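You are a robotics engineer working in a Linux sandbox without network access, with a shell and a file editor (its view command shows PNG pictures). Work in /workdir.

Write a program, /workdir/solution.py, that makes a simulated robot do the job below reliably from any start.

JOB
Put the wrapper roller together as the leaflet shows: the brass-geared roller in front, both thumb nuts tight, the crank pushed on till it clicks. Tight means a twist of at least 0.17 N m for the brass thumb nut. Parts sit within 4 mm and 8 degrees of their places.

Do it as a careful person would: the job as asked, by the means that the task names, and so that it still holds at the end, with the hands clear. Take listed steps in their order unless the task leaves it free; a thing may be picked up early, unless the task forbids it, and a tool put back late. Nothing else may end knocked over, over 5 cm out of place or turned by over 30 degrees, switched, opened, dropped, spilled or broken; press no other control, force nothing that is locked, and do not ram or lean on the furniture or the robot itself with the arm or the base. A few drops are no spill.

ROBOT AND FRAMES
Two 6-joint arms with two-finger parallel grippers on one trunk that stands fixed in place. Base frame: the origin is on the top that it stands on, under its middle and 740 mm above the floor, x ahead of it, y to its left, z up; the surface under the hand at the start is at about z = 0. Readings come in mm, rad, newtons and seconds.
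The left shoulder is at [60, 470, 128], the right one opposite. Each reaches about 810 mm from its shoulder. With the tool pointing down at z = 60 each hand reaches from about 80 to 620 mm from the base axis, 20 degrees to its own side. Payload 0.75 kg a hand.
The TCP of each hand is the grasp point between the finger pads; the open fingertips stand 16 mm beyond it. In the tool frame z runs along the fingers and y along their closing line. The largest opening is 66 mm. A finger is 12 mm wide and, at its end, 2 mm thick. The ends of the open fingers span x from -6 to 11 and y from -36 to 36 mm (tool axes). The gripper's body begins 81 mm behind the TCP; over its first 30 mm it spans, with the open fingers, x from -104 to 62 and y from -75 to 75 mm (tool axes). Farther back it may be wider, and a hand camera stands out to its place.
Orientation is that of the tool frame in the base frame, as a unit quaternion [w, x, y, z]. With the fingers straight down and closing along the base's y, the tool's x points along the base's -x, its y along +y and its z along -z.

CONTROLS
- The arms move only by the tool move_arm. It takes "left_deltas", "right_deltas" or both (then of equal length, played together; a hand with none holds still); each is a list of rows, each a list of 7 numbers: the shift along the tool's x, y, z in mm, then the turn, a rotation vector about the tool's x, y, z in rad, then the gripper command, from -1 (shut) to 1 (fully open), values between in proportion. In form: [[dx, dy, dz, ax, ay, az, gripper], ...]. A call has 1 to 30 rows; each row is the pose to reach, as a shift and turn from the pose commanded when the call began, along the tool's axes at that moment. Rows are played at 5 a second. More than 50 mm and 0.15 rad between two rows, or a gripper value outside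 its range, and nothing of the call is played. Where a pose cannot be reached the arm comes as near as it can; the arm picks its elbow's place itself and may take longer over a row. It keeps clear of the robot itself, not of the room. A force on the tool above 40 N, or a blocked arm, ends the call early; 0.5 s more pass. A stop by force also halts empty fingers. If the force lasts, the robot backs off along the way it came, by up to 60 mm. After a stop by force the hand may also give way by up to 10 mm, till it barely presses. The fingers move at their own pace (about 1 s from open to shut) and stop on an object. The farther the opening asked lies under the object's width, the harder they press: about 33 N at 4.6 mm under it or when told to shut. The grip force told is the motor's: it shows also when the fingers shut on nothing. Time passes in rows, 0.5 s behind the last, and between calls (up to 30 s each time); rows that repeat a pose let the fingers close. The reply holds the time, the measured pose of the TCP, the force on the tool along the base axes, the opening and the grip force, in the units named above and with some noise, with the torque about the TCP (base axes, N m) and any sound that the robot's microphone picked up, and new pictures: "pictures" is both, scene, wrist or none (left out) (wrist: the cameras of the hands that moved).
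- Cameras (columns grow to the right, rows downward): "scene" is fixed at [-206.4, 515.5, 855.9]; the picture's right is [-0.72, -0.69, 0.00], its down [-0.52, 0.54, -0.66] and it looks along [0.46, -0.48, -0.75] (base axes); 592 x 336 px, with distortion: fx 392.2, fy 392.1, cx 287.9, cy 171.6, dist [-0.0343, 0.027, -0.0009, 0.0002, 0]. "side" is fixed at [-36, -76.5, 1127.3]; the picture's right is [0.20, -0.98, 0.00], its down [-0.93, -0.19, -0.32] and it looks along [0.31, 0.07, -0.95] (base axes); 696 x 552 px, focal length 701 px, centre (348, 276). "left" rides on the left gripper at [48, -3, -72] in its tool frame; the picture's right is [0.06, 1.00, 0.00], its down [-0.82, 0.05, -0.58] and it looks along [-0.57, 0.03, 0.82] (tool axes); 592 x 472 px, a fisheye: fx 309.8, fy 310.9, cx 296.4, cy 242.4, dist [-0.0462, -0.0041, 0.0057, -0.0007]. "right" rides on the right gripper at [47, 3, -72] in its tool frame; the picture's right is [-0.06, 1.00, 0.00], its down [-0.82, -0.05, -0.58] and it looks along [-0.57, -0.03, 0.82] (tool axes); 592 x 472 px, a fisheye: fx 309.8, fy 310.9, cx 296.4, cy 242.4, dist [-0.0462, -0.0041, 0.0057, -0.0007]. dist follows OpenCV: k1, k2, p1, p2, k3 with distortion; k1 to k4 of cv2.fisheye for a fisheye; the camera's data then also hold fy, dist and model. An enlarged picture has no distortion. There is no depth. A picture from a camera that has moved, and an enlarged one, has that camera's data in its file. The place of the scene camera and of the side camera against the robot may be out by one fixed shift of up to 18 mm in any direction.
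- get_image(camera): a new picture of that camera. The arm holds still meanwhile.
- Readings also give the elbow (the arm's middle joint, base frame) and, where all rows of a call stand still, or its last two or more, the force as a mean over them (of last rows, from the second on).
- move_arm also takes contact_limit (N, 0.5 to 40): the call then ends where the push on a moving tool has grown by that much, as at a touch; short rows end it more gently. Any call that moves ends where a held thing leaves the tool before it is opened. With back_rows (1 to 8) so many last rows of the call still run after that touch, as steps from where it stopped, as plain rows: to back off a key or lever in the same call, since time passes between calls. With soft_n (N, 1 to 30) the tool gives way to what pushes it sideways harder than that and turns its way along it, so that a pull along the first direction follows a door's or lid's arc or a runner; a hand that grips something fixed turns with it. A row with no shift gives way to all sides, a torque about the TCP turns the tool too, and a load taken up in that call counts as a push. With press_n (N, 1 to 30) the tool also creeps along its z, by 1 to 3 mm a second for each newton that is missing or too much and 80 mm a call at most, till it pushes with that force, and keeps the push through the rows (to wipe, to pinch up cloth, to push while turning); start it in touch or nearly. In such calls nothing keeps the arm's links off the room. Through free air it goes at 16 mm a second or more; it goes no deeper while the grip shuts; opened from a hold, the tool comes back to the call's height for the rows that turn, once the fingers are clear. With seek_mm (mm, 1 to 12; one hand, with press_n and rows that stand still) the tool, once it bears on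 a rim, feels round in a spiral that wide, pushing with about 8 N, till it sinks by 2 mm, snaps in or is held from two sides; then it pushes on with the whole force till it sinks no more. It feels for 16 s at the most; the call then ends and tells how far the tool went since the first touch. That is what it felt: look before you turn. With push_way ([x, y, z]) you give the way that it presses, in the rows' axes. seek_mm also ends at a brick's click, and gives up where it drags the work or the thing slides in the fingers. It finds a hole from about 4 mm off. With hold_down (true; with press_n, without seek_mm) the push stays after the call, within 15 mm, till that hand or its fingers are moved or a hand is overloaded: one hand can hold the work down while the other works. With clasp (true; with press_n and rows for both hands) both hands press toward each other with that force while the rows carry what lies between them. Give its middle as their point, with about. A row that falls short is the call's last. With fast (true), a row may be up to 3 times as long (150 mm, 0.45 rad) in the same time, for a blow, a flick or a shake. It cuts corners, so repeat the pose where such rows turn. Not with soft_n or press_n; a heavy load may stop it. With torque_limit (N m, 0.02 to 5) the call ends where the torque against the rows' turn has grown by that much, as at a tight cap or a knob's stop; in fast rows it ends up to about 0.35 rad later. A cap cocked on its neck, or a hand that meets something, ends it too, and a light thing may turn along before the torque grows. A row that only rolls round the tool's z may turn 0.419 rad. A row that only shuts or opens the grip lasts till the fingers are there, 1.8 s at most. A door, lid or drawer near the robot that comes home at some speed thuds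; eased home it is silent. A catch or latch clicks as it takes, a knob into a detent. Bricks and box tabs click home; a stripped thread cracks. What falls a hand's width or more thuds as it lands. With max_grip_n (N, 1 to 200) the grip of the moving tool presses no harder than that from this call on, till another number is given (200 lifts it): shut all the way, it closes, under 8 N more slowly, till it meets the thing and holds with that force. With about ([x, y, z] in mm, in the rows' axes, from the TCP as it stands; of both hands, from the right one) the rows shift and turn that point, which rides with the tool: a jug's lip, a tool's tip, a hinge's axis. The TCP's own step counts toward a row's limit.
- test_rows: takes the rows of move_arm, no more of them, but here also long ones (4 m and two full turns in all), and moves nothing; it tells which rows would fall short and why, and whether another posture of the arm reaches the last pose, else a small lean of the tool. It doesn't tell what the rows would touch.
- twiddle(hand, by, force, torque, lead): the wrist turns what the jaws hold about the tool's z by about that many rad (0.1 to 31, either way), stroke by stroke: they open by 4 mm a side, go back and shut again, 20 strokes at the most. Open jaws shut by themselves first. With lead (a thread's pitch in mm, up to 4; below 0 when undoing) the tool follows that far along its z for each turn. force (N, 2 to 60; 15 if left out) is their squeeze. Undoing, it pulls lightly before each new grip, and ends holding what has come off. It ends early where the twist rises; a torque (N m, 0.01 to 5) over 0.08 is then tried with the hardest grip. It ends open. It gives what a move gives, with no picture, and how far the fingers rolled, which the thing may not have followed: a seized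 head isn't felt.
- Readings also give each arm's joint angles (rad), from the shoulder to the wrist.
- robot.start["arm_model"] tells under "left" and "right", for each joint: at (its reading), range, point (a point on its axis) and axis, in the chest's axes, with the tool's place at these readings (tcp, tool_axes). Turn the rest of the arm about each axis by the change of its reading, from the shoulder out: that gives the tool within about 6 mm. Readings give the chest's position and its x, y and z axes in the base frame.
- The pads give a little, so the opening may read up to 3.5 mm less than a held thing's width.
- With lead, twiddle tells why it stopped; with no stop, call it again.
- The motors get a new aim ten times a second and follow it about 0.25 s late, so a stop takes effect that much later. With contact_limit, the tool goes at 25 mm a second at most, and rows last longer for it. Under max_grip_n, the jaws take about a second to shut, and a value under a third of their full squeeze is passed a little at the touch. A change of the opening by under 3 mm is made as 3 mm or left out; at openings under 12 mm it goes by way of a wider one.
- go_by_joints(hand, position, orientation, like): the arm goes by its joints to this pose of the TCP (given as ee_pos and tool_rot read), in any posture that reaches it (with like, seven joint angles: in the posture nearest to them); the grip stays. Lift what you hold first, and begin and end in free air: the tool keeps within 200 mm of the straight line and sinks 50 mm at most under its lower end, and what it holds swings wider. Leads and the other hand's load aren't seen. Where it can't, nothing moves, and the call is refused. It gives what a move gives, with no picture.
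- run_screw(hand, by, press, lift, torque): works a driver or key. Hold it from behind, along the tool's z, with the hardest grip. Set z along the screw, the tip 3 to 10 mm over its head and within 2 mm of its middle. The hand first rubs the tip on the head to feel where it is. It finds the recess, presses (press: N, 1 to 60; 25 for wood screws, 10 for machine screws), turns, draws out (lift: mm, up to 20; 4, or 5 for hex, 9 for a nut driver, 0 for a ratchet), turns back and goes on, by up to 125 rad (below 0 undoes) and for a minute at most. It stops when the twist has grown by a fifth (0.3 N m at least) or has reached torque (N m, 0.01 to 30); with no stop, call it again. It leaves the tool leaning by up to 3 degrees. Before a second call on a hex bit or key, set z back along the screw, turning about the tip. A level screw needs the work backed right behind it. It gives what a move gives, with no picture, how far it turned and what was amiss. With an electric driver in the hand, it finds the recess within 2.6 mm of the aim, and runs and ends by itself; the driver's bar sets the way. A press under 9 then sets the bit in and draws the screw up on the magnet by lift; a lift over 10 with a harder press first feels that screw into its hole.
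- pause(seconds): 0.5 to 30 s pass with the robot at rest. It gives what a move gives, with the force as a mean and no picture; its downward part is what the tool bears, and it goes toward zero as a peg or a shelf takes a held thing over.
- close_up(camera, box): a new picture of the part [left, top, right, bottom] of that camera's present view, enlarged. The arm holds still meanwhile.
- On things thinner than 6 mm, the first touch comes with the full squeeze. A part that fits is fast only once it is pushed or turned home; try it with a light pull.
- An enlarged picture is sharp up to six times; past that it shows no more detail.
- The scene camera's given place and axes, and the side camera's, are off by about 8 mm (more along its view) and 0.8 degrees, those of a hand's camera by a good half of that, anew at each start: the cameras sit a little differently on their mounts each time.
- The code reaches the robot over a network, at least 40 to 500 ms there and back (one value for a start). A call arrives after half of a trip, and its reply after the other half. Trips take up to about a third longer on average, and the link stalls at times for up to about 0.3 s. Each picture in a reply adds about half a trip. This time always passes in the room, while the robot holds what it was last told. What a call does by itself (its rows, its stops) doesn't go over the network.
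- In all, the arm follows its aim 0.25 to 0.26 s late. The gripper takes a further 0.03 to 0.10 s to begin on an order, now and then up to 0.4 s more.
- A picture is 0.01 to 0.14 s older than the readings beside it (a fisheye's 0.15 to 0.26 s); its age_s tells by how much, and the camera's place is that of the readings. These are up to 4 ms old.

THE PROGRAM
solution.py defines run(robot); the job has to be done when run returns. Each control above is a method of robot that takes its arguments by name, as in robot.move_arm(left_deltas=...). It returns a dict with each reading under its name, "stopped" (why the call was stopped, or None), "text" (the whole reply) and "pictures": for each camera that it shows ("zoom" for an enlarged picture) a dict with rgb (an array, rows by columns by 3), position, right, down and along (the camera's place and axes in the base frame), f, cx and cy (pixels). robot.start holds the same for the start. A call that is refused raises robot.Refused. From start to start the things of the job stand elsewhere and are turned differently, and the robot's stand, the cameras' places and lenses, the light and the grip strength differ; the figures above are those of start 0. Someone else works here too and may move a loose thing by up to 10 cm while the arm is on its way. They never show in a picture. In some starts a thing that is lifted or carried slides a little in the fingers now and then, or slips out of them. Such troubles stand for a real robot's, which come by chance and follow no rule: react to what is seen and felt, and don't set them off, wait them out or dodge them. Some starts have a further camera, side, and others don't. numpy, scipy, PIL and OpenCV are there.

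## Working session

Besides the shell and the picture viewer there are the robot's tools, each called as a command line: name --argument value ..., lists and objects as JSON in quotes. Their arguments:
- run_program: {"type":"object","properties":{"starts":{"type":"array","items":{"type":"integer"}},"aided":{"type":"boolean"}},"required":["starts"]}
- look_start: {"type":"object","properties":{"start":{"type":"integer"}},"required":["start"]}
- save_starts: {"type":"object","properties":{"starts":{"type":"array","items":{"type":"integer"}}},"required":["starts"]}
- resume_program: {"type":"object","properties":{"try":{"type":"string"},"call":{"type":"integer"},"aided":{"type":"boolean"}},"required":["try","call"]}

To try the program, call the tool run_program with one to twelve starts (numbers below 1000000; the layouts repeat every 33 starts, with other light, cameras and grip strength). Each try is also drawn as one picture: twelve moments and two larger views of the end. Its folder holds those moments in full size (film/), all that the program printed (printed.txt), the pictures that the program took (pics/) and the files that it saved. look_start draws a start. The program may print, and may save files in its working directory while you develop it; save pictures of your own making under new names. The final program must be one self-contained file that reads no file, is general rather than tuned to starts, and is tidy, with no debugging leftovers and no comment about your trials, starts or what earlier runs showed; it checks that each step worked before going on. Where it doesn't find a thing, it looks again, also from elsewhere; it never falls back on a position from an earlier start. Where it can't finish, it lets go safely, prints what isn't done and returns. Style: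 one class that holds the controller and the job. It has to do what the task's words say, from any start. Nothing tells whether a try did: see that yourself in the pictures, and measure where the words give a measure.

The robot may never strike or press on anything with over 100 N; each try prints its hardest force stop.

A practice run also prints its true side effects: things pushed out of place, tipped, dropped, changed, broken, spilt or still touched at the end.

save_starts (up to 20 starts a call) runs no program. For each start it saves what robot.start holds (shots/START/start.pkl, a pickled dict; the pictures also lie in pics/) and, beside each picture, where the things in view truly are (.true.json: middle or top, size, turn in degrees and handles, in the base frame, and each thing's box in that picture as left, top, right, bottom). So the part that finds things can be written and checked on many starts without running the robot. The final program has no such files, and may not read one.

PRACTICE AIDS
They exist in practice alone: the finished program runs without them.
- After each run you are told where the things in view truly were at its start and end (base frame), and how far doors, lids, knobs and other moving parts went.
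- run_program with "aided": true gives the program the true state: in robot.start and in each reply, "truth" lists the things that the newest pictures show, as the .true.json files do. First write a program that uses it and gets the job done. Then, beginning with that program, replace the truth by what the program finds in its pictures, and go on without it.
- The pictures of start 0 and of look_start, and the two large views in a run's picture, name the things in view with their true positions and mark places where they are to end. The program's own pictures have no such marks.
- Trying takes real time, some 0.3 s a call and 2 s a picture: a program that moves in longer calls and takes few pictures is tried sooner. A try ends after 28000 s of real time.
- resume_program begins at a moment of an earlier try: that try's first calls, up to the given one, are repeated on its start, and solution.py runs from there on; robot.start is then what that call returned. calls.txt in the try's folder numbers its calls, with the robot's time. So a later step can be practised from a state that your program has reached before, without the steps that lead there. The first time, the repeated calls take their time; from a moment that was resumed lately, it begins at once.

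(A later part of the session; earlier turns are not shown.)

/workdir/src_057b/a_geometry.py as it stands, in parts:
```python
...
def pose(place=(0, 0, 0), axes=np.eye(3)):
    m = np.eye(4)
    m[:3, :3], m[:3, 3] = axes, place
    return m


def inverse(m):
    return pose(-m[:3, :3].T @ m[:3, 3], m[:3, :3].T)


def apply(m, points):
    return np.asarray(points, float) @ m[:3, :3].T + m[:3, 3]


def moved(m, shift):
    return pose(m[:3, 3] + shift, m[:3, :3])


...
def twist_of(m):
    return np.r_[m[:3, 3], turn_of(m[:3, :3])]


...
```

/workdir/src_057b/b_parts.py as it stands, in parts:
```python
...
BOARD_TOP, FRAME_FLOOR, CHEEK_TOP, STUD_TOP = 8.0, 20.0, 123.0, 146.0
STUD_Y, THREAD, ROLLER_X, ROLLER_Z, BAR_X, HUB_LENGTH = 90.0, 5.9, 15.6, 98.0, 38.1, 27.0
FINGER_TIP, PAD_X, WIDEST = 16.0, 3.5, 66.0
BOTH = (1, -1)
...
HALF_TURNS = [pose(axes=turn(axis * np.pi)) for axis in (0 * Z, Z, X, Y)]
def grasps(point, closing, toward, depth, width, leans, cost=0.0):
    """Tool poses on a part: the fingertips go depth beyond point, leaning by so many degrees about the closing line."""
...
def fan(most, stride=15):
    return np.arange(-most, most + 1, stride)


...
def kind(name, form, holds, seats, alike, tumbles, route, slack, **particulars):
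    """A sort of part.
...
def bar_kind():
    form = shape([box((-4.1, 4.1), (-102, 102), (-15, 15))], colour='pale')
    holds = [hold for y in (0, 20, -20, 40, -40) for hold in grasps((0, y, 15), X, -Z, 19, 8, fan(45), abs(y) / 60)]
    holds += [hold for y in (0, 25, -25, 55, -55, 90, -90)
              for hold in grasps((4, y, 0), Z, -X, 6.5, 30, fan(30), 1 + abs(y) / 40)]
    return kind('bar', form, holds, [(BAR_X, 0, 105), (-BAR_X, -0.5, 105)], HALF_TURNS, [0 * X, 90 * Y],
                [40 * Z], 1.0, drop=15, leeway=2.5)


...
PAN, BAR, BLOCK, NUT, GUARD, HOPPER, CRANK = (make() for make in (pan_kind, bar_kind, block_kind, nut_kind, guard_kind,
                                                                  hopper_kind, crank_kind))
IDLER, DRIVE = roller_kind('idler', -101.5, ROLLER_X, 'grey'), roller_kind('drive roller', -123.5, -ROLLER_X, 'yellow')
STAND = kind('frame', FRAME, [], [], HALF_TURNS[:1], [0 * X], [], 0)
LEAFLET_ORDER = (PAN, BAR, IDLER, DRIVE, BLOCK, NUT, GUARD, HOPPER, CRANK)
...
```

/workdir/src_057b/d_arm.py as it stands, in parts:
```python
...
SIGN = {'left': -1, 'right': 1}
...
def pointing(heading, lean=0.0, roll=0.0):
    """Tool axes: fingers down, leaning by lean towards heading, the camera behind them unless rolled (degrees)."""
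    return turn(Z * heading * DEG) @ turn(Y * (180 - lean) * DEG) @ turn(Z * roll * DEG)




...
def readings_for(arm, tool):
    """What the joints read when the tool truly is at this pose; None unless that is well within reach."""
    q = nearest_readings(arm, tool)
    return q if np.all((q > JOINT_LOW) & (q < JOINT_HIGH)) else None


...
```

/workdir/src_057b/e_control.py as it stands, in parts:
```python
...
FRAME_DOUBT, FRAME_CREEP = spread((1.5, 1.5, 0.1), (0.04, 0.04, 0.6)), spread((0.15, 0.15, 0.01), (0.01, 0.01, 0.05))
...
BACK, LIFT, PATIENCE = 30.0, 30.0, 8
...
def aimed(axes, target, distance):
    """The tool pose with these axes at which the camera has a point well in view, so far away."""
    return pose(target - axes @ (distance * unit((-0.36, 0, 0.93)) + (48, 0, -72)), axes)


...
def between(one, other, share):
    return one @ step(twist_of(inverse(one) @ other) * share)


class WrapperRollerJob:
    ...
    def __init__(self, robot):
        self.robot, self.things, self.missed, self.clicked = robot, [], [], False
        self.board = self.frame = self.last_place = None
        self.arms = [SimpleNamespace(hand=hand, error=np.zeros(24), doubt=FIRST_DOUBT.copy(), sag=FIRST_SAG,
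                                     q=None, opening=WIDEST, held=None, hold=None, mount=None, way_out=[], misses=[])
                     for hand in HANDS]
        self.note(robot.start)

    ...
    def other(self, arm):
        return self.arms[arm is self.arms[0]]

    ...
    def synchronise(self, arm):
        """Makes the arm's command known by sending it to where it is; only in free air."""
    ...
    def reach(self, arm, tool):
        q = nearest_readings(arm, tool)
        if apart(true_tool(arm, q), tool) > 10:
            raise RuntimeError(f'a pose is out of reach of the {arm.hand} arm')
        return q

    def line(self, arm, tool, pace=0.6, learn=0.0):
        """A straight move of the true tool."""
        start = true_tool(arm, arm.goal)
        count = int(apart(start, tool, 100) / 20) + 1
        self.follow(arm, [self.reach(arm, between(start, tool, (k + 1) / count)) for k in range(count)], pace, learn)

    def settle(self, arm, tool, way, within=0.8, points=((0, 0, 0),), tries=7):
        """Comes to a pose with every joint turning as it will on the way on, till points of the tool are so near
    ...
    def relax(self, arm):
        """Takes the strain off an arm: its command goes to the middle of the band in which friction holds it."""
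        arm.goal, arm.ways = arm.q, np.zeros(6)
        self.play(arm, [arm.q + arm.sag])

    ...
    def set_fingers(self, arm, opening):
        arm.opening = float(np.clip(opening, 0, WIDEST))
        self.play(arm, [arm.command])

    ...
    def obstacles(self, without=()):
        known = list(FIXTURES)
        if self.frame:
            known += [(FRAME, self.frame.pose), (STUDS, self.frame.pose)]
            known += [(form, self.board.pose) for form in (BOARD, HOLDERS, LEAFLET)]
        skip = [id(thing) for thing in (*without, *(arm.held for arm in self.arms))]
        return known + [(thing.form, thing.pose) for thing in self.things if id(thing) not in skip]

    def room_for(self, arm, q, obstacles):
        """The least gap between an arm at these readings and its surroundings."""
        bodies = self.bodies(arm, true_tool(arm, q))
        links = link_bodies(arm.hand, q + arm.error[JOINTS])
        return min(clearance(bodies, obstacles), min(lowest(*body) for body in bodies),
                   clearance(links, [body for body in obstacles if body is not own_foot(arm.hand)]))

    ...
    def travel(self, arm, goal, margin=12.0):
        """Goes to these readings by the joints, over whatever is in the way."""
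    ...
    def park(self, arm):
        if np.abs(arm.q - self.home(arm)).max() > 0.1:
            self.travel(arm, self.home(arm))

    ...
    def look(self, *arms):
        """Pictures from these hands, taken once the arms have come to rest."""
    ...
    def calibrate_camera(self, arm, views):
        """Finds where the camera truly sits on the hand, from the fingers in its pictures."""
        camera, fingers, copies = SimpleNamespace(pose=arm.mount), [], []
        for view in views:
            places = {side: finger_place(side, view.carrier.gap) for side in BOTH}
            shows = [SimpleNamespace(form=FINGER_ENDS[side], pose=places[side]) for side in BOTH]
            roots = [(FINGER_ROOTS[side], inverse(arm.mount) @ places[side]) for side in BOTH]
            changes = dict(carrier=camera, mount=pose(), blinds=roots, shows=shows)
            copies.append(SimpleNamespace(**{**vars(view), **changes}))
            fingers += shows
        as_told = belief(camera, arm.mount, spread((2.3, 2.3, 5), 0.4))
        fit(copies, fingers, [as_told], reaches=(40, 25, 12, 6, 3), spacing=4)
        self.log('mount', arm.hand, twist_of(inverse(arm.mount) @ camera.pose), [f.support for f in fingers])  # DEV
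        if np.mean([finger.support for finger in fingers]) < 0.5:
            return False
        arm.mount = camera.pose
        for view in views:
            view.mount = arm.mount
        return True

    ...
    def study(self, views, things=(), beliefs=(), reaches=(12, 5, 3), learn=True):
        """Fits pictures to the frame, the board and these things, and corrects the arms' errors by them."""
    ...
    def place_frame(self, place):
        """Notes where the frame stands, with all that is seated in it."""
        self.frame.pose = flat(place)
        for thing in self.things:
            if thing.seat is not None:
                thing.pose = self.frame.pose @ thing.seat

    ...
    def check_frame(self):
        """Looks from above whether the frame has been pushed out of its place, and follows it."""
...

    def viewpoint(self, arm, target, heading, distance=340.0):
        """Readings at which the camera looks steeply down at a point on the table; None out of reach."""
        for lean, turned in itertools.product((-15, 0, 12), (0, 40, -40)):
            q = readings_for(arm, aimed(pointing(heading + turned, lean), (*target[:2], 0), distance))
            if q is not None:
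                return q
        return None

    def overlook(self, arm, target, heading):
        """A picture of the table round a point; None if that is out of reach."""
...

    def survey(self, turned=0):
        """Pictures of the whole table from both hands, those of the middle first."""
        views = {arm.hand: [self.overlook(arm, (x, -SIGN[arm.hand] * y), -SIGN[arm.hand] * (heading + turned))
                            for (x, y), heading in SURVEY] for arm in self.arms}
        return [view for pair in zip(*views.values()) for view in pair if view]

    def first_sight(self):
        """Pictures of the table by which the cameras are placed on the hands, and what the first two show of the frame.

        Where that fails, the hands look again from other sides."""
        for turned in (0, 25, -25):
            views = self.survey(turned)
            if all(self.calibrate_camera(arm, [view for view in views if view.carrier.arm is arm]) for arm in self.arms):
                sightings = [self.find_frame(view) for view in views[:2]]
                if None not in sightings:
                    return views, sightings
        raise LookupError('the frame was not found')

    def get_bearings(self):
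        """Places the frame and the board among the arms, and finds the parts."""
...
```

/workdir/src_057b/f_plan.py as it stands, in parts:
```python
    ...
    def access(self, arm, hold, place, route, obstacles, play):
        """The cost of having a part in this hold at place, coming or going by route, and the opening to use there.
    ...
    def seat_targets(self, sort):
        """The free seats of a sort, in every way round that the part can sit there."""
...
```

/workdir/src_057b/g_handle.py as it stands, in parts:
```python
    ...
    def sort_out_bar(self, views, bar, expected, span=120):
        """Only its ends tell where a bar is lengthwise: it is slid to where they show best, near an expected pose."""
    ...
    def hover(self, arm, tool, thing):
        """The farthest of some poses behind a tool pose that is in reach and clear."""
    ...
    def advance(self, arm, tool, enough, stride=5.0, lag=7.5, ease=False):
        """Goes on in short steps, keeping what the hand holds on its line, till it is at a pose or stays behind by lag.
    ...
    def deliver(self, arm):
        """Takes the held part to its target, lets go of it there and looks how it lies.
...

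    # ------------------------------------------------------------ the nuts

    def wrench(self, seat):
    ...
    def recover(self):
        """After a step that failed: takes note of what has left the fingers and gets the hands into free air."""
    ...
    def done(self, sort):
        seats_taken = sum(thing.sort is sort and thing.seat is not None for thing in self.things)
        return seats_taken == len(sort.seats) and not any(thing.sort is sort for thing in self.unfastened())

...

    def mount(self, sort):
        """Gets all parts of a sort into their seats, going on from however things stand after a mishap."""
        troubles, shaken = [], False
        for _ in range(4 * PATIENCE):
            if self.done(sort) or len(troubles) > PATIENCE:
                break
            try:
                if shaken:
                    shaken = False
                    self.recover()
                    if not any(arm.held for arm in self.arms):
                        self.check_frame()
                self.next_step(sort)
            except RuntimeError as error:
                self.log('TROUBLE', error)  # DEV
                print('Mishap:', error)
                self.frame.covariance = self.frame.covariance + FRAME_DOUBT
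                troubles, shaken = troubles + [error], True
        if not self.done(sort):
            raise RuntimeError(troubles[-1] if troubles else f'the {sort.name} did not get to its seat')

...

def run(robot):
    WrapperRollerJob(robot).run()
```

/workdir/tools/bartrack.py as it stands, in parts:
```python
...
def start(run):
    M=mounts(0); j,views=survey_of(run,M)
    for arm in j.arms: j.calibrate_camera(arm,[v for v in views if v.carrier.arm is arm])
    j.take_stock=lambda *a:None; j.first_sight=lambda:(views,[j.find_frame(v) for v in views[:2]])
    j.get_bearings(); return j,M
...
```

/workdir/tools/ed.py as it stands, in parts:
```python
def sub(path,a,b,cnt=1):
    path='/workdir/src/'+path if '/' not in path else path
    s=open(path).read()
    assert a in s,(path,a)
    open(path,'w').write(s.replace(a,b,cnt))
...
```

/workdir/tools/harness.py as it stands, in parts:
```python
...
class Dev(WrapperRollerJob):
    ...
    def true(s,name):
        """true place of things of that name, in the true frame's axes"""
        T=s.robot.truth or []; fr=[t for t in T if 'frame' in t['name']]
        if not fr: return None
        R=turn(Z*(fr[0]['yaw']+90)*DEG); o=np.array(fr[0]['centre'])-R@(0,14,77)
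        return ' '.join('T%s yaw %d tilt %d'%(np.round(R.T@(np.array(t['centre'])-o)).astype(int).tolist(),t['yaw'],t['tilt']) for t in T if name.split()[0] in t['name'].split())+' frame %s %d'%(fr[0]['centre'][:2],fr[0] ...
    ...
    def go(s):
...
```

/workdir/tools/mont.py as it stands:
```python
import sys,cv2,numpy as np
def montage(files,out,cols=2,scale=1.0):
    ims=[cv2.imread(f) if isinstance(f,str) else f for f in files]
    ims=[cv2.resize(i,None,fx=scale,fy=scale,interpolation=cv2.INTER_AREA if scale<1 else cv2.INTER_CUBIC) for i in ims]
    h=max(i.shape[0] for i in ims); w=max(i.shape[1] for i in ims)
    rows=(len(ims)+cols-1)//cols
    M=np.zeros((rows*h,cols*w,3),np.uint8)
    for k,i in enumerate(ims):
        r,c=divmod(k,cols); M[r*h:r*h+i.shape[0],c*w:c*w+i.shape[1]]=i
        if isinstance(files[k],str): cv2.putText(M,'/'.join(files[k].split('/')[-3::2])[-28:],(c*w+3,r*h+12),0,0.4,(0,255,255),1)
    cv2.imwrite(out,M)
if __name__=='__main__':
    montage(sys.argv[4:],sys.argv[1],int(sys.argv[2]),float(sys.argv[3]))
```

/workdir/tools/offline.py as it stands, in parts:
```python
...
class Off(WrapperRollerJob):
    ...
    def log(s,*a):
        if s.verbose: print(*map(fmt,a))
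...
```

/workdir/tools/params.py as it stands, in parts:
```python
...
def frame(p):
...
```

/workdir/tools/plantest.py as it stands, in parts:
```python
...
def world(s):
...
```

```bash
cd /workdir && python3 - <<'EOF'
import sys; sys.path.insert(0,'tools')
from ed import *
sub('b_parts.py',"""STAND = kind(""","""EDGE_HOLDS = [hold for y in (0, 25, -25, 50, -50) for hold in grasps((0, y, 15), X, -Z, 8, 8, fan(45), abs(y) / 60)]
STAND = kind(""")
sub('e_control.py',"""        self.robot, self.things, self.missed, self.clicked = robot, [], [], False
""","""        self.robot, self.things, self.missed, self.clicked, self.slides = robot, [], [], False, 0
""")
between('e_control.py',"    def viewpoint(","    def survey(",'''    def overlook(self, arm, target, heading, distance=340.0):
        """A picture steeply down on a point, which lies on the table if it has no height; None out of reach."""
        tools = (aimed(pointing(heading + turned, lean), np.r_[target, 0][:3], distance)
                 for lean, turned in itertools.product((-15, 0, 12), (0, 40, -40)))
        q = next((q for q in map(functools.partial(readings_for, arm), tools) if q is not None), None)
        if q is None:
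            return None
        self.park(self.other(arm))
        arm.opening = WIDEST
        self.travel(arm, q)
        return self.look(arm)[0]

''')
sub('e_control.py',"""            if all(self.calibrate_camera(arm, [view for view in views if view.carrier.arm is arm]) for arm in self.arms):
""","""            if all(self.calibrate_camera(arm, views) for arm in self.arms):
""")
sub('e_control.py',"""        camera, fingers, copies = SimpleNamespace(pose=arm.mount), [], []
        for view in views:
""","""        views = [view for view in views if view.carrier.arm is arm]
        camera, fingers, copies = SimpleNamespace(pose=arm.mount), [], []
        for view in views:
""")
sub('g_handle.py',"""    # ------------------------------------------------------------ the nuts
""",'''    # ------------------------------------------------------------ the bars, which nothing holds lengthwise

    def bars(self):
        """The bars, the one that is farthest off the middle of its slots first."""
        return sorted((thing for thing in self.things if thing.sort is BAR), key=lambda bar: -abs(bar.seat[1, 3]))

    def bars_centred(self):
        """Looks at both ends of the bars; True if neither is so far off the middle that sliding it is worth while."""
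        views = [self.overlook(arm, apply(self.frame.pose, (0, -SIGN[arm.hand] * 102, CHEEK_TOP - 10)),
                               SIGN[arm.hand] * 50, 210) for arm in self.arms]
        views = [view for view in views if view]
        for view in views:
            self.study([view])
        self.study(views, learn=False)
        for bar in self.bars():
            seat = pose((np.sign(bar.seat[0, 3]) * BAR_X, 0, BAR_Z))
            bar.pose = self.frame.pose @ seat
            self.sort_out_bar(views, bar, bar.pose)
            off = (inverse(self.frame.pose) @ bar.pose)[1, 3] if bar.ends > 0.35 else bar.seat[1, 3]
            bar.seat = moved(seat, Y * off)
            self.log('  bar', seat[0, 3], off, bar.ends, self.true('bar'))  # DEV
        self.place_frame(self.frame.pose)
        return abs(self.bars()[0].seat[1, 3]) < 1.7 + 0.35 * self.slides

    def slide_bar(self):
        """Pinches the upper edge of the bar that is farthest off the middle and slides it back in its slots."""
        bar, self.slides = self.bars()[0], self.slides + 1
        options = [(*self.access(arm, hold, bar.pose, [], self.obstacles([bar]), (14, 10)), arm, hold)
                   for arm in self.arms for hold in EDGE_HOLDS]
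        _, opening, arm, hold = min(options, key=lambda option: option[0] + option[3].cost)
        if opening is None:
            raise RuntimeError('no hand can slide the bar')
        self.park(self.other(arm))
        arm.opening = opening
        self.travel(arm, self.reach(arm, self.hover(arm, bar.pose @ hold.tool, bar)))
        self.study(self.look(arm))
        tool, shift = bar.pose @ hold.tool, -np.clip(bar.seat[1, 3], -8, 8) * bar.pose[:3, 1]
        self.settle(arm, tool @ pose(-Z * 24), tool[:3, 2], 1.3)
        arm.misses.append(tool)
        if self.advance(arm, tool, np.inf, 13, 6) > 4:
            raise RuntimeError('the fingers did not get round the bar')
        try:
            self.set_fingers(arm, 0)
            self.relax(arm)
            self.log('  pinched', arm.hand, opening, arm.gap, twist_of(inverse(tool) @ self.tool(arm)), self.true('bar'))  # DEV
            self.advance(arm, moved(self.tool(arm), shift), np.inf, 2)
        finally:
            self.set_fingers(arm, opening)
        self.line(arm, moved(self.tool(arm), 12 * Z), 0.3)
        self.line(arm, self.hover(arm, tool, bar), 0.3)

    # ------------------------------------------------------------ the nuts
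''')
sub('b_parts.py',"""STUD_Y, THREAD, ROLLER_X, ROLLER_Z, BAR_X, HUB_LENGTH = 90.0, 5.9, 15.6, 98.0, 38.1, 27.0
""","""STUD_Y, THREAD, ROLLER_X, ROLLER_Z, BAR_X, BAR_Z, HUB_LENGTH = 90.0, 5.9, 15.6, 98.0, 38.1, 105.0, 27.0
""")
sub('b_parts.py',"""[(BAR_X, 0, 105), (-BAR_X, -0.5, 105)], HALF_TURNS, [0 * X, 90 * Y],
                [40 * Z], 1.0,""","""[(s * BAR_X, 0, BAR_Z) for s in BOTH], HALF_TURNS, [0 * X, 90 * Y],
                [40 * Z], 1.0,""")
between('g_handle.py',"    def mount(self","def run(robot)",'''    def persist(self, is_done, work):
        """Repeats work till it is done, going on from however things stand after a mishap."""
        mishaps, shaken = 0, False
        for _ in range(4 * PATIENCE):
            try:
                if shaken:
                    shaken = False
                    self.recover()
                    if not any(arm.held for arm in self.arms):
                        self.check_frame()
                if is_done():
                    return
                work()
            except (RuntimeError, self.robot.Refused) as error:
                self.log('TROUBLE', error)  # DEV
                mishaps, shaken = mishaps + 1, True
                if mishaps > PATIENCE:
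                    raise
                print('Mishap:', error)
                self.frame.covariance = self.frame.covariance + FRAME_DOUBT
        raise RuntimeError('the work does not get on')

    def mount(self, sort):
        """Gets all parts of a sort into their seats. A roller may shift a bar on its way in, so a check follows."""
        self.persist(functools.partial(self.done, sort), functools.partial(self.next_step, sort))
        if sort is DRIVE:
            self.persist(self.bars_centred, self.slide_bar)

    def withdraw(self):
        """Puts down what a hand still holds and takes both hands away from the work."""
        for arm in self.arms * 2:
            try:
                self.recover()
                if arm.held:
                    arm.tries = PATIENCE
                    self.deliver(arm)
                self.park(arm)
            except Exception as error:
                print('While withdrawing:', error)

    def run(self):
        try:
            for arm in self.arms:
                self.synchronise(arm)
            for arm in self.arms:
                self.park(arm)
            self.get_bearings()
            for sort in LEAFLET_ORDER:
                self.mount(sort)
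        except Exception as error:
            self.log(__import__('traceback').format_exc()[-1500:])  # DEV
            print('Stopped:', error)
        self.withdraw()
        undone = [sort.name for sort in LEAFLET_ORDER if not self.done(sort)]
        print('Not done: ' + ', '.join(undone) if undone else 'The wrapper roller is put together.')


''')
EOF
grep -n "viewpoint" -r src tools | head; cat tools/lib.py | head -20
cat > /tmp/slideplan.py <<'EOF'
import sys; sys.path.insert(0,'/workdir/tools')
from plantest import *
for s in map(int,sys.argv[1:]):
    j=world(s)
    for sort in (PAN,BAR,IDLER,DRIVE):
        for th in [t for t in j.things if t.sort is sort]:
            th.seat=[t for t in j.seat_targets(sort) if np.allclose(t.seat[:3,:3],np.eye(3))][0].seat; th.pose=j.frame.pose@th.seat
    for bar in j.bars():
        t=time.time()
        options=[(*j.access(arm,hold,bar.pose,[],j.obstacles([bar]),(14,10)),arm,hold) for arm in j.arms for hold in EDGE_HOLDS]
        options.sort(key=lambda o:o[0]+o[3].cost)
        print(s,bar.seat[0,3],[(o[2].hand[0],round(o[0]+o[3].cost,2),o[1],o[3].tool[:3,2].round(2).tolist()) for o in options[:3]],sum(o[1] is not None for o in options),'%.1fs'%(time.time()-t))
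    for arm in j.arms:
        tg=apply(j.frame.pose,(0,-SIGN[arm.hand]*102,113))
        for lean,turned in itertools.product((-15,0,12),(0,40,-40)):
            q=readings_for(arm,aimed(pointing(SIGN[arm.hand]*50+turned,lean),tg,210))
            if q is not None: print('  view',arm.hand,lean,turned,q.round(2),round(j.room_for(arm,q,j.obstacles()),1) if setattr(arm,'gap',66) is None else 0); break
        else: print('  view',arm.hand,None)
EOF
OMP_NUM_THREADS=1 python3 /tmp/slideplan.py 0 13 15
```

```text
"""loads the source pieces into one namespace"""
import glob,pickle,sys,os,time
_src=''.join(open(_f).read() for _f in sorted(glob.glob('/workdir/src/*.py')))
_name='/workdir/v/all_%x.py'%(hash(len(_src))^__import__('zlib').crc32(_src.encode()))
if not os.path.exists(_name): open(_name,'w').write(_src)
exec(compile(_src,_name,'exec'))
sys.path.insert(0,'/workdir/tools')
from mont import montage
NS=SimpleNamespace
np.set_printoptions(precision=2,suppress=True,linewidth=200)
def q2R(q): return Rotation.from_quat([q[1],q[2],q[3],q[0]]).as_matrix()
def draw(view,things,scale=1,sets=None,screens=()):
    im=cv2.resize(view.rgb[...,::-1].copy(),None,fx=scale,fy=scale,interpolation=cv2.INTER_CUBIC)
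    for t in things:
        e=visible_edges(view,t,[o for o in (*things,*screens) if o is not t],4/scale)
        if not len(e.index): continue
        find_edges(e,3); ok=np.max((np.abs(e.offset)<1+np.hypot(.5,.25*view.f/e.distance)[:,None])*e.weight,axis=1)>.15
        for p,o in zip(pixels(view,e.rays@camera_of(view)[:3,:3]),ok):
            x,y=np.round((p+.5)*scale-.5).astype(int); im[y:y+1+(scale<1.5)*0+1,x:x+2]=(255,255,0) if o else (255,0,255)
    return im
0 38.1 [('r', np.float64(1.38), 18, [0.0, 0.5, -0.87]), ('r', np.float64(1.4), 18, [0.0, 0.5, -0.87]), ('l', np.float64(1.54), 18, [0.0, -0.5, -0.87])] 46 0.4s
0 -38.1 [('l', np.float64(1.01), 18, [0.0, -0.26, -0.97]), ('r', np.float64(1.01), 18, [0.0, 0.26, -0.97]), ('l', np.float64(1.02), 18, [0.0, -0.26, -0.97])] 64 0.4s
  view left 0 0 [ 0.8   0.48  0.85  0.    1.81 -0.07] 20.0
  view right 0 0 [ 0.8   0.48  0.85  0.    1.81 -0.07] 20.0
13 38.1 [('r', np.float64(1.13), 22, [0.0, 0.26, -0.97]), ('r', np.float64(1.22), 22, [0.0, 0.26, -0.97]), ('r', np.float64(1.38), 18, [0.0, 0.5, -0.87])] 44 0.3s
13 -38.1 [('r', np.float64(0.64), 18, [0.0, 0.0, -1.0]), ('r', np.float64(0.71), 18, [0.0, 0.0, -1.0]), ('r', np.float64(1.01), 18, [0.0, 0.26, -0.97])] 64 0.4s
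  view left 12 0 [ 0.87  0.34  1.12  0.    1.47 -0.01] 20.0
  view right 0 0 [ 0.72  0.32  1.1   0.    1.72 -0.15] 20.0
15 38.1 [('r', np.float64(1.05), 18, [0.0, 0.0, -1.0]), ('r', np.float64(1.08), 18, [0.0, 0.0, -1.0]), ('r', np.float64(1.1), 18, [0.0, 0.0, -1.0])] 59 0.4s
15 -38.1 [('r', np.float64(0.64), 18, [0.0, 0.0, -1.0]), ('r', np.float64(0.64), 18, [0.0, 0.0, -1.0]), ('r', np.float64(1.01), 18, [0.0, 0.26, -0.97])] 74 0.4s
  view left 0 0 [ 0.94  0.52  0.8  -0.    1.83  0.07] 20.0
  view right -15 40 [ 0.89  0.48  0.87 -0.18  1.99 -0.74] 20.0
```

```bash
cd /workdir
cat > solution.py <<'EOF'
import sys; sys.path.insert(0,'/workdir/tools')
import lib
from harness import *
def run(robot):
    s=1 if int(robot.start['left_ee_pos'][0]*10)%2 else -1
    lib.BAR.seats[:]=[pose((BAR_X,-4*s,105)),pose((-BAR_X,5.5*s,105))]
    lib.LEAFLET_ORDER=lib.LEAFLET_ORDER[:4]
    Dev(robot).go()
EOF
```

```text
(no output)
```

run_program --starts '[363,376,378,336]' --aided true

```text
start 363: the program ran to its end; ended at 644 s after 351 calls; force stops 0; side effects: none; picture: runs/058_start363/film.png
truly, at the start (base frame, mm): steel flour pan middle [225.0, 285.0, 18.0], turned -153.0 degrees; white wiper bar middle [515.0, -290.0, 23.0], turned -90.0 degrees; drive roller middle [490.0, 281.0, 25.0], turned 0.0 degrees; blue bearing block middle [294.0, 120.0, 23.0], turned -177.0 degrees; white wiper bar middle [558.0, -355.0, 4.0], turned 87.0 degrees; idler roller middle [420.0, 292.0, 25.0], turned 0.0 degrees; blue bearing block middle [225.0, 32.0, 19.0], turned 83.0 degrees; yellow hopper middle [179.0, -300.0, 26.0], turned -51.0 degrees; grey gear guard middle [375.0, -195.0, 58.0], turned -90.0 degrees; brass thumb nut middle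 [275.0, -85.0, 17.0], turned -90.0 degrees; brass thumb nut middle [269.0, -139.0, 17.0], turned -77.0 degrees; crank middle [400.0, -317.0, 19.0], turned 0.0 degrees; red roller frame middle [415.0, 14.0, 77.0], turned -90.0 degrees; green drying board middle [385.0, 0.0, 11.0], turned -90.0 degrees; wrapper roller leaflet middle [640.0, 68.0, 133.0], turned -90.0 degrees
truly, at the end (base frame, mm): steel flour pan middle [414.0, 2.0, 31.0], turned 90.0 degrees; white wiper bar middle [377.0, 2.0, 105.0], turned -90.0 degrees; drive roller middle [399.0, -6.0, 98.0], turned 0.0 degrees; blue bearing block middle [294.0, 120.0, 23.0], turned -177.0 degrees; white wiper bar middle [453.0, 0.0, 105.0], turned -90.0 degrees; idler roller middle [430.0, 5.0, 98.0], turned 180.0 degrees; blue bearing block middle [225.0, 32.0, 19.0], turned 83.0 degrees; yellow hopper middle [179.0, -301.0, 26.0], turned -51.0 degrees; grey gear guard middle [375.0, -195.0, 58.0], turned -90.0 degrees; brass thumb nut middle [275.0, -85.0, 17.0], turned -90.0 degrees; brass thumb nut middle [269.0, -139.0, 17.0], turned -77.0 degrees; crank middle [400.0, -317.0, 19.0], turned 0.0 degrees; delivery label middle [295.0, -650.0, 75.0], turned -90.0 degrees; label feeder middle [321.0, -650.0, 38.0], turned -90.0 degrees; prawn dumpling pack middle [125.0, -665.0, 20.0], turned -87.0 degrees; chicken dumpling pack middle [25.0, -665.0, 20.0], turned -87.0 degrees
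Mishap: the right arm was stopped: stopped in row 6 (right hand): the held thing left the tool; the commanded pose is now the measured one
The wrapper roller is put together.
calls 351 pics 60 real 946 cpu 227

start 376: the program ran to its end; ended at 791 s after 442 calls; force stops 0; side effects: none; picture: runs/058_start376/film.png
truly, at the start (base frame, mm): steel flour pan middle [236.0, 322.0, 18.0], turned 83.0 degrees; white wiper bar middle [515.0, -340.0, 23.0], turned -90.0 degrees; drive roller middle [490.0, 231.0, 25.0], turned 0.0 degrees; blue bearing block middle [271.0, -36.0, 23.0], turned -22.0 degrees; white wiper bar middle [470.0, -340.0, 23.0], turned -90.0 degrees; idler roller middle [420.0, 242.0, 25.0], turned 0.0 degrees; blue bearing block middle [128.0, -178.0, 15.0], turned -40.0 degrees; yellow hopper middle [272.0, -462.0, 30.0], turned -108.0 degrees; grey gear guard middle [375.0, -245.0, 58.0], turned -90.0 degrees; brass thumb nut middle [275.0, -135.0, 17.0], turned -90.0 degrees; brass thumb nut middle [288.0, -199.0, 17.0], turned -89.0 degrees; crank middle [400.0, -367.0, 19.0], turned 0.0 degrees; red roller frame middle [415.0, -36.0, 77.0], turned -90.0 degrees; green drying board middle [385.0, -50.0, 11.0], turned -90.0 degrees; wrapper roller leaflet middle [640.0, -50.0, 133.0], turned -90.0 degrees
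truly, at the end (base frame, mm): steel flour pan middle [415.0, -51.0, 34.0], turned -91.0 degrees; white wiper bar middle [377.0, -50.0, 105.0], turned -90.0 degrees; drive roller middle [399.0, -54.0, 98.0], turned 0.0 degrees; blue bearing block middle [271.0, -36.0, 23.0], turned -22.0 degrees; white wiper bar middle [453.0, -51.0, 105.0], turned 90.0 degrees; idler roller middle [430.0, -43.0, 98.0], turned -180.0 degrees; blue bearing block middle [128.0, -178.0, 15.0], turned -40.0 degrees; yellow hopper middle [272.0, -462.0, 30.0], turned -108.0 degrees; grey gear guard middle [375.0, -245.0, 58.0], turned -90.0 degrees; brass thumb nut middle [275.0, -135.0, 17.0], turned -90.0 degrees; brass thumb nut middle [288.0, -199.0, 17.0], turned -90.0 degrees; crank middle [400.0, -367.0, 19.0], turned 0.0 degrees; delivery label middle [295.0, -700.0, 75.0], turned -90.0 degrees; label feeder middle [321.0, -700.0, 38.0], turned -90.0 degrees; prawn dumpling pack middle [125.0, -715.0, 20.0], turned -87.0 degrees
Mishap: the bar is not in its seat
Mishap: the bar is not in its seat
Mishap: the idler is not where it was
The wrapper roller is put together.
calls 442 pics 85 real 997 cpu 82

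start 378: the program ran to its end; ended at 512 s after 299 calls; force stops 0; side effects: none; picture: runs/058_start378/film.png
truly, at the start (base frame, mm): steel flour pan middle [256.0, 292.0, 18.0], turned 77.0 degrees; white wiper bar middle [465.0, -340.0, 23.0], turned -90.0 degrees; drive roller middle [440.0, 231.0, 25.0], turned 0.0 degrees; blue bearing block middle [116.0, -180.0, 15.0], turned 168.0 degrees; white wiper bar middle [271.0, -451.0, 23.0], turned -94.0 degrees; idler roller middle [370.0, 242.0, 25.0], turned 0.0 degrees; blue bearing block middle [145.0, -70.0, 15.0], turned -172.0 degrees; yellow hopper middle [142.0, -306.0, 27.0], turned 170.0 degrees; grey gear guard middle [325.0, -245.0, 58.0], turned -90.0 degrees; brass thumb nut middle [229.0, -162.0, 17.0], turned 56.0 degrees; brass thumb nut middle [225.0, -205.0, 17.0], turned -90.0 degrees; crank middle [350.0, -367.0, 19.0], turned 0.0 degrees; red roller frame middle [365.0, -36.0, 77.0], turned -90.0 degrees; green drying board middle [335.0, -50.0, 11.0], turned -90.0 degrees; wrapper roller leaflet middle [591.0, -42.0, 133.0], turned -89.0 degrees
truly, at the end (base frame, mm): steel flour pan middle [364.0, -51.0, 31.0], turned -90.0 degrees; white wiper bar middle [403.0, -49.0, 105.0], turned -90.0 degrees; drive roller middle [349.0, -53.0, 98.0], turned 0.0 degrees; blue bearing block middle [116.0, -180.0, 15.0], turned 168.0 degrees; white wiper bar middle [327.0, -51.0, 105.0], turned 90.0 degrees; idler roller middle [381.0, -43.0, 98.0], turned -180.0 degrees; blue bearing block middle [145.0, -70.0, 15.0], turned -172.0 degrees; yellow hopper middle [142.0, -306.0, 27.0], turned 170.0 degrees; grey gear guard middle [325.0, -245.0, 58.0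], turned -90.0 degrees; brass thumb nut middle [229.0, -162.0, 17.0], turned 56.0 degrees; brass thumb nut middle [225.0, -205.0, 17.0], turned -90.0 degrees; crank middle [350.0, -367.0, 19.0], turned 0.0 degrees; delivery label middle [245.0, -700.0, 75.0], turned -90.0 degrees; label feeder middle [271.0, -700.0, 38.0], turned -90.0 degrees; prawn dumpling pack middle [75.0, -715.0, 20.0], turned -87.0 degrees
The wrapper roller is put together.
calls 299 pics 55 real 651 cpu 56

start 336: the program ran to its end; ended at 520 s after 354 calls; force stops 0; side effects: none; picture: runs/058_start336/film.png
truly, at the start (base frame, mm): steel flour pan middle [267.0, 343.0, 18.0], turned 145.0 degrees; white wiper bar middle [490.0, -397.0, 23.0], turned 83.0 degrees; drive roller middle [490.0, 281.0, 25.0], turned 0.0 degrees; blue bearing block middle [127.0, -63.0, 15.0], turned -2.0 degrees; white wiper bar middle [557.0, -356.0, 15.0], turned 96.0 degrees; idler roller middle [420.0, 292.0, 25.0], turned 0.0 degrees; blue bearing block middle [266.0, 113.0, 23.0], turned 25.0 degrees; yellow hopper middle [213.0, -334.0, 26.0], turned -116.0 degrees; grey gear guard middle [375.0, -195.0, 58.0], turned -90.0 degrees; brass thumb nut middle [274.0, -109.0, 17.0], turned -139.0 degrees; brass thumb nut middle [275.0, -155.0, 17.0], turned -90.0 degrees; crank middle [400.0, -317.0, 19.0], turned 0.0 degrees; delivery label middle [295.0, -650.0, 75.0], turned -90.0 degrees; label feeder middle [321.0, -650.0, 38.0], turned -90.0 degrees; red roller frame middle [415.0, 14.0, 77.0], turned -90.0 degrees; green drying board middle [385.0, 0.0, 11.0], turned -90.0 degrees
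truly, at the end (base frame, mm): steel flour pan middle [414.0, -1.0, 31.0], turned -90.0 degrees; white wiper bar middle [453.0, 0.0, 105.0], turned 90.0 degrees; drive roller middle [399.0, -5.0, 98.0], turned 0.0 degrees; blue bearing block middle [127.0, -63.0, 15.0], turned -2.0 degrees; white wiper bar middle [377.0, 0.0, 105.0], turned 90.0 degrees; idler roller middle [431.0, 4.0, 98.0], turned -180.0 degrees; blue bearing block middle [266.0, 113.0, 23.0], turned 25.0 degrees; yellow hopper middle [213.0, -334.0, 26.0], turned -116.0 degrees; grey gear guard middle [375.0, -195.0, 58.0], turned -90.0 degrees; brass thumb nut middle [274.0, -109.0, 17.0], turned -139.0 degrees; brass thumb nut middle [275.0, -155.0, 17.0], turned -90.0 degrees; crank middle [400.0, -318.0, 19.0], turned 0.0 degrees; delivery label middle [295.0, -650.0, 75.0], turned -90.0 degrees; label feeder middle [321.0, -650.0, 38.0], turned -90.0 degrees; prawn dumpling pack middle [125.0, -665.0, 20.0], turned -87.0 degrees; chicken dumpling pack middle [25.0, -665.0, 20.0], turned -87.0 degrees
Mishap: the left hand was pushed aside
The wrapper roller is put together.
calls 354 pics 55 real 707 cpu 56
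```

```bash
cd /workdir; for s in 363 376 378 336; do echo == $s; grep -E "  bar |pinched|TROUBLE" runs/058_start$s/log.txt | cut -c1-190; done; echo; grep -E "short|nudge|left at pan" runs/058_start376/log.txt | head -8 | cut -c1-220
```

```text
== 363
 105  182 TROUBLE the right arm was stopped: stopped in row 6 (right hand): the held thing left the tool; the commanded pose is now the measured one
 300  556   bar -38.10 -6.34 0.66 T[-37, -6, 105] yaw -90 tilt 0 T[38, 6, 105] yaw -90 tilt 180 frame [415.0, 14.0] -90
 300  556   bar 38.10 5.57 0.54 T[-37, -6, 105] yaw -90 tilt 0 T[38, 6, 105] yaw -90 tilt 180 frame [415.0, 14.0] -90
 310  574   pinched left 18 7.00 [-0.5 -0.0 -1.1 -0.1 -0.4 -0.1] T[-38, -5, 106] yaw -90 tilt 0 T[38, 6, 105] yaw -90 tilt 180 frame [415.0, 14.0] -90
 325  597   bar -38.10 1.47 0.71 T[-38, 2, 105] yaw -90 tilt 0 T[38, 6, 105] yaw -90 tilt 180 frame [415.0, 14.0] -90
 325  597   bar 38.10 5.40 0.55 T[-38, 2, 105] yaw -90 tilt 0 T[38, 6, 105] yaw -90 tilt 180 frame [415.0, 14.0] -90
 336  615   pinched right 22 7.00 [-1.1 0.7 2.0 -0.3 0.0 0.1] T[-38, 2, 105] yaw -90 tilt 0 T[38, 5, 105] yaw -90 tilt 180 frame [415.0, 14.0] -90
 350  640   bar 38.10 -0.49 0.61 T[-38, 2, 105] yaw -90 tilt 0 T[38, 0, 105] yaw -90 tilt 180 frame [415.0, 14.0] -90
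 350  640   bar -38.10 1.41 0.71 T[-38, 2, 105] yaw -90 tilt 0 T[38, 0, 105] yaw -90 tilt 180 frame [415.0, 14.0] -90
== 376
 149  264 TROUBLE the bar is not in its seat
 256  430 TROUBLE the bar is not in its seat
 311  530 TROUBLE the idler is not where it was
 394  699   bar -38.10 5.88 0.60 T[-38, 6, 105] yaw -90 tilt 0 T[38, -4, 105] yaw 90 tilt 0 frame [415.0, -36.0] -90
 394  699   bar 38.10 -4.05 0.51 T[-38, 6, 105] yaw -90 tilt 0 T[38, -4, 105] yaw 90 tilt 0 frame [415.0, -36.0] -90
 404  717   pinched right 18 7.00 [-0.7 0.5 -0.3 -0.3 0.3 0.3] T[-38, 6, 105] yaw -90 tilt 1 T[38, -4, 105] yaw 90 tilt 0 frame [415.0, -36.0] -90
 418  744   bar -38.10 0.13 0.76 T[-38, 0, 105] yaw -90 tilt 0 T[38, -4, 105] yaw 90 tilt 0 frame [415.0, -36.0] -90
 418  744   bar 38.10 -3.95 0.49 T[-38, 0, 105] yaw -90 tilt 0 T[38, -4, 105] yaw 90 tilt 0 frame [415.0, -36.0] -90
 427  760   pinched right 18 7.00 [-0.9 0.2 1.0 -0.0 -0.4 0.2] T[-38, 0, 105] yaw -90 tilt 0 T[38, -5, 105] yaw 90 tilt 0 frame [415.0, -36.0] -90
 441  787   bar 38.10 -1.26 0.59 T[-38, 0, 105] yaw -90 tilt 0 T[38, -1, 105] yaw 90 tilt 0 frame [415.0, -36.0] -90
 441  787   bar -38.10 0.10 0.76 T[-38, 0, 105] yaw -90 tilt 0 T[38, -1, 105] yaw 90 tilt 0 frame [415.0, -36.0] -90
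== 378
 250  419   bar -38.10 4.43 0.67 T[38, -5, 105] yaw -90 tilt 0 T[-38, 4, 105] yaw 90 tilt 0 frame [365.0, -36.0] -90
 250  419   bar 38.10 -5.16 0.58 T[38, -5, 105] yaw -90 tilt 0 T[-38, 4, 105] yaw 90 tilt 0 frame [365.0, -36.0] -90
 259  436   pinched right 18 6.80 [-0.3 0.1 1.4 -0.1 0.1 0.0] T[38, -5, 105] yaw -90 tilt 1 T[-38, 4, 105] yaw 90 tilt 0 frame [365.0, -36.0] -90
 274  464   bar 38.10 0.20 0.49 T[38, 1, 105] yaw -90 tilt 0 T[-38, 4, 105] yaw 90 tilt 0 frame [365.0, -36.0] -90
 274  464   bar -38.10 4.29 0.66 T[38, 1, 105] yaw -90 tilt 0 T[-38, 4, 105] yaw 90 tilt 0 frame [365.0, -36.0] -90
 284  481   pinched right 22 6.80 [-1.0 -0.1 -0.1 0.2 -0.1 -0.1] T[38, 1, 105] yaw -90 tilt 0 T[-38, 4, 105] yaw 90 tilt 1 frame [365.0, -36.0] -90
 298  507   bar -38.10 -0.66 0.61 T[38, 1, 105] yaw -90 tilt 0 T[-38, -1, 105] yaw 90 tilt 0 frame [365.0, -36.0] -90
 298  507   bar 38.10 0.18 0.52 T[38, 1, 105] yaw -90 tilt 0 T[-38, -1, 105] yaw 90 tilt 0 frame [365.0, -36.0] -90
== 336
  66  111 TROUBLE the left hand was pushed aside
 299  434   bar -38.10 -5.07 0.63 T[38, 3, 105] yaw 90 tilt 0 T[-38, -5, 105] yaw 90 tilt 0 frame [415.0, 14.0] -90
 299  434   bar 38.10 3.23 0.64 T[38, 3, 105] yaw 90 tilt 0 T[-38, -5, 105] yaw 90 tilt 0 frame [415.0, 14.0] -90
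 314  453   pinched right 18 7.00 [1.1 -0.3 1.4 -0.2 0.4 0.0] T[38, 3, 105] yaw 90 tilt 0 T[-38, -5, 105] yaw 90 tilt 0 frame [415.0, 14.0] -90
 329  477   bar -38.10 -0.50 0.72 T[38, 3, 105] yaw 90 tilt 0 T[-38, 0, 105] yaw 90 tilt 0 frame [415.0, 14.0] -90
 329  477   bar 38.10 3.21 0.62 T[38, 3, 105] yaw 90 tilt 0 T[-38, 0, 105] yaw 90 tilt 0 frame [415.0, 14.0] -90
 340  495   pinched left 18 7.00 [-1.2 -0.4 1.9 -0.1 -0.1 0.0] T[38, 3, 105] yaw 90 tilt 0 T[-38, 0, 105] yaw 90 tilt 0 frame [415.0, 14.0] -90
 353  516   bar 38.10 -0.50 0.57 T[38, 0, 105] yaw 90 tilt 0 T[-38, 0, 105] yaw 90 tilt 0 frame [415.0, 14.0] -90
 353  516   bar -38.10 -0.52 0.71 T[38, 0, 105] yaw 90 tilt 0 T[-38, 0, 105] yaw 90 tilt 0 frame [415.0, 14.0] -90

  90  165   short 2.05 T[3, 0, 34] yaw -90 tilt 3 frame [415.0, -36.0] -90
  93  169   nudge [4.41 -0.57 2.14] T[4, 0, 34] yaw -90 tilt 3 frame [415.0, -36.0] -90
  94  171   nudge [-4.36 0.22 2.01] T[2, -1, 34] yaw -90 tilt 3 frame [415.0, -36.0] -90
  95  172   nudge [-1.60 0.34 1.63] T[1, -1, 34] yaw -91 tilt 3 frame [415.0, -36.0] -90
 101  180   left at pan free 0.96 [0.8 -1.3 24.2 0.1 -2.9 -1.0] seat 0.92 142 [0.3 -2.3 22.8 0.3 -1.2 -1.0] T[1, -1, 34] yaw -91 tilt 3 frame [415.0, -36.0] -90
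 135  248   short 4.31 T[100, -290, 23] yaw -90 tilt 0 T[38, -6, 105] yaw 90 tilt 1 frame [415.0, -36.0] -90
 202  350   short 3.71 T[100, -290, 23] yaw -90 tilt 0 T[38, -4, 105] yaw 90 tilt 1 frame [415.0, -36.0] -90
 243  415   short 3.12 T[-38, 4, 105] yaw -90 tilt 2 T[38, -4, 105] yaw 90 tilt 0 frame [415.0, -36.0] -90
```

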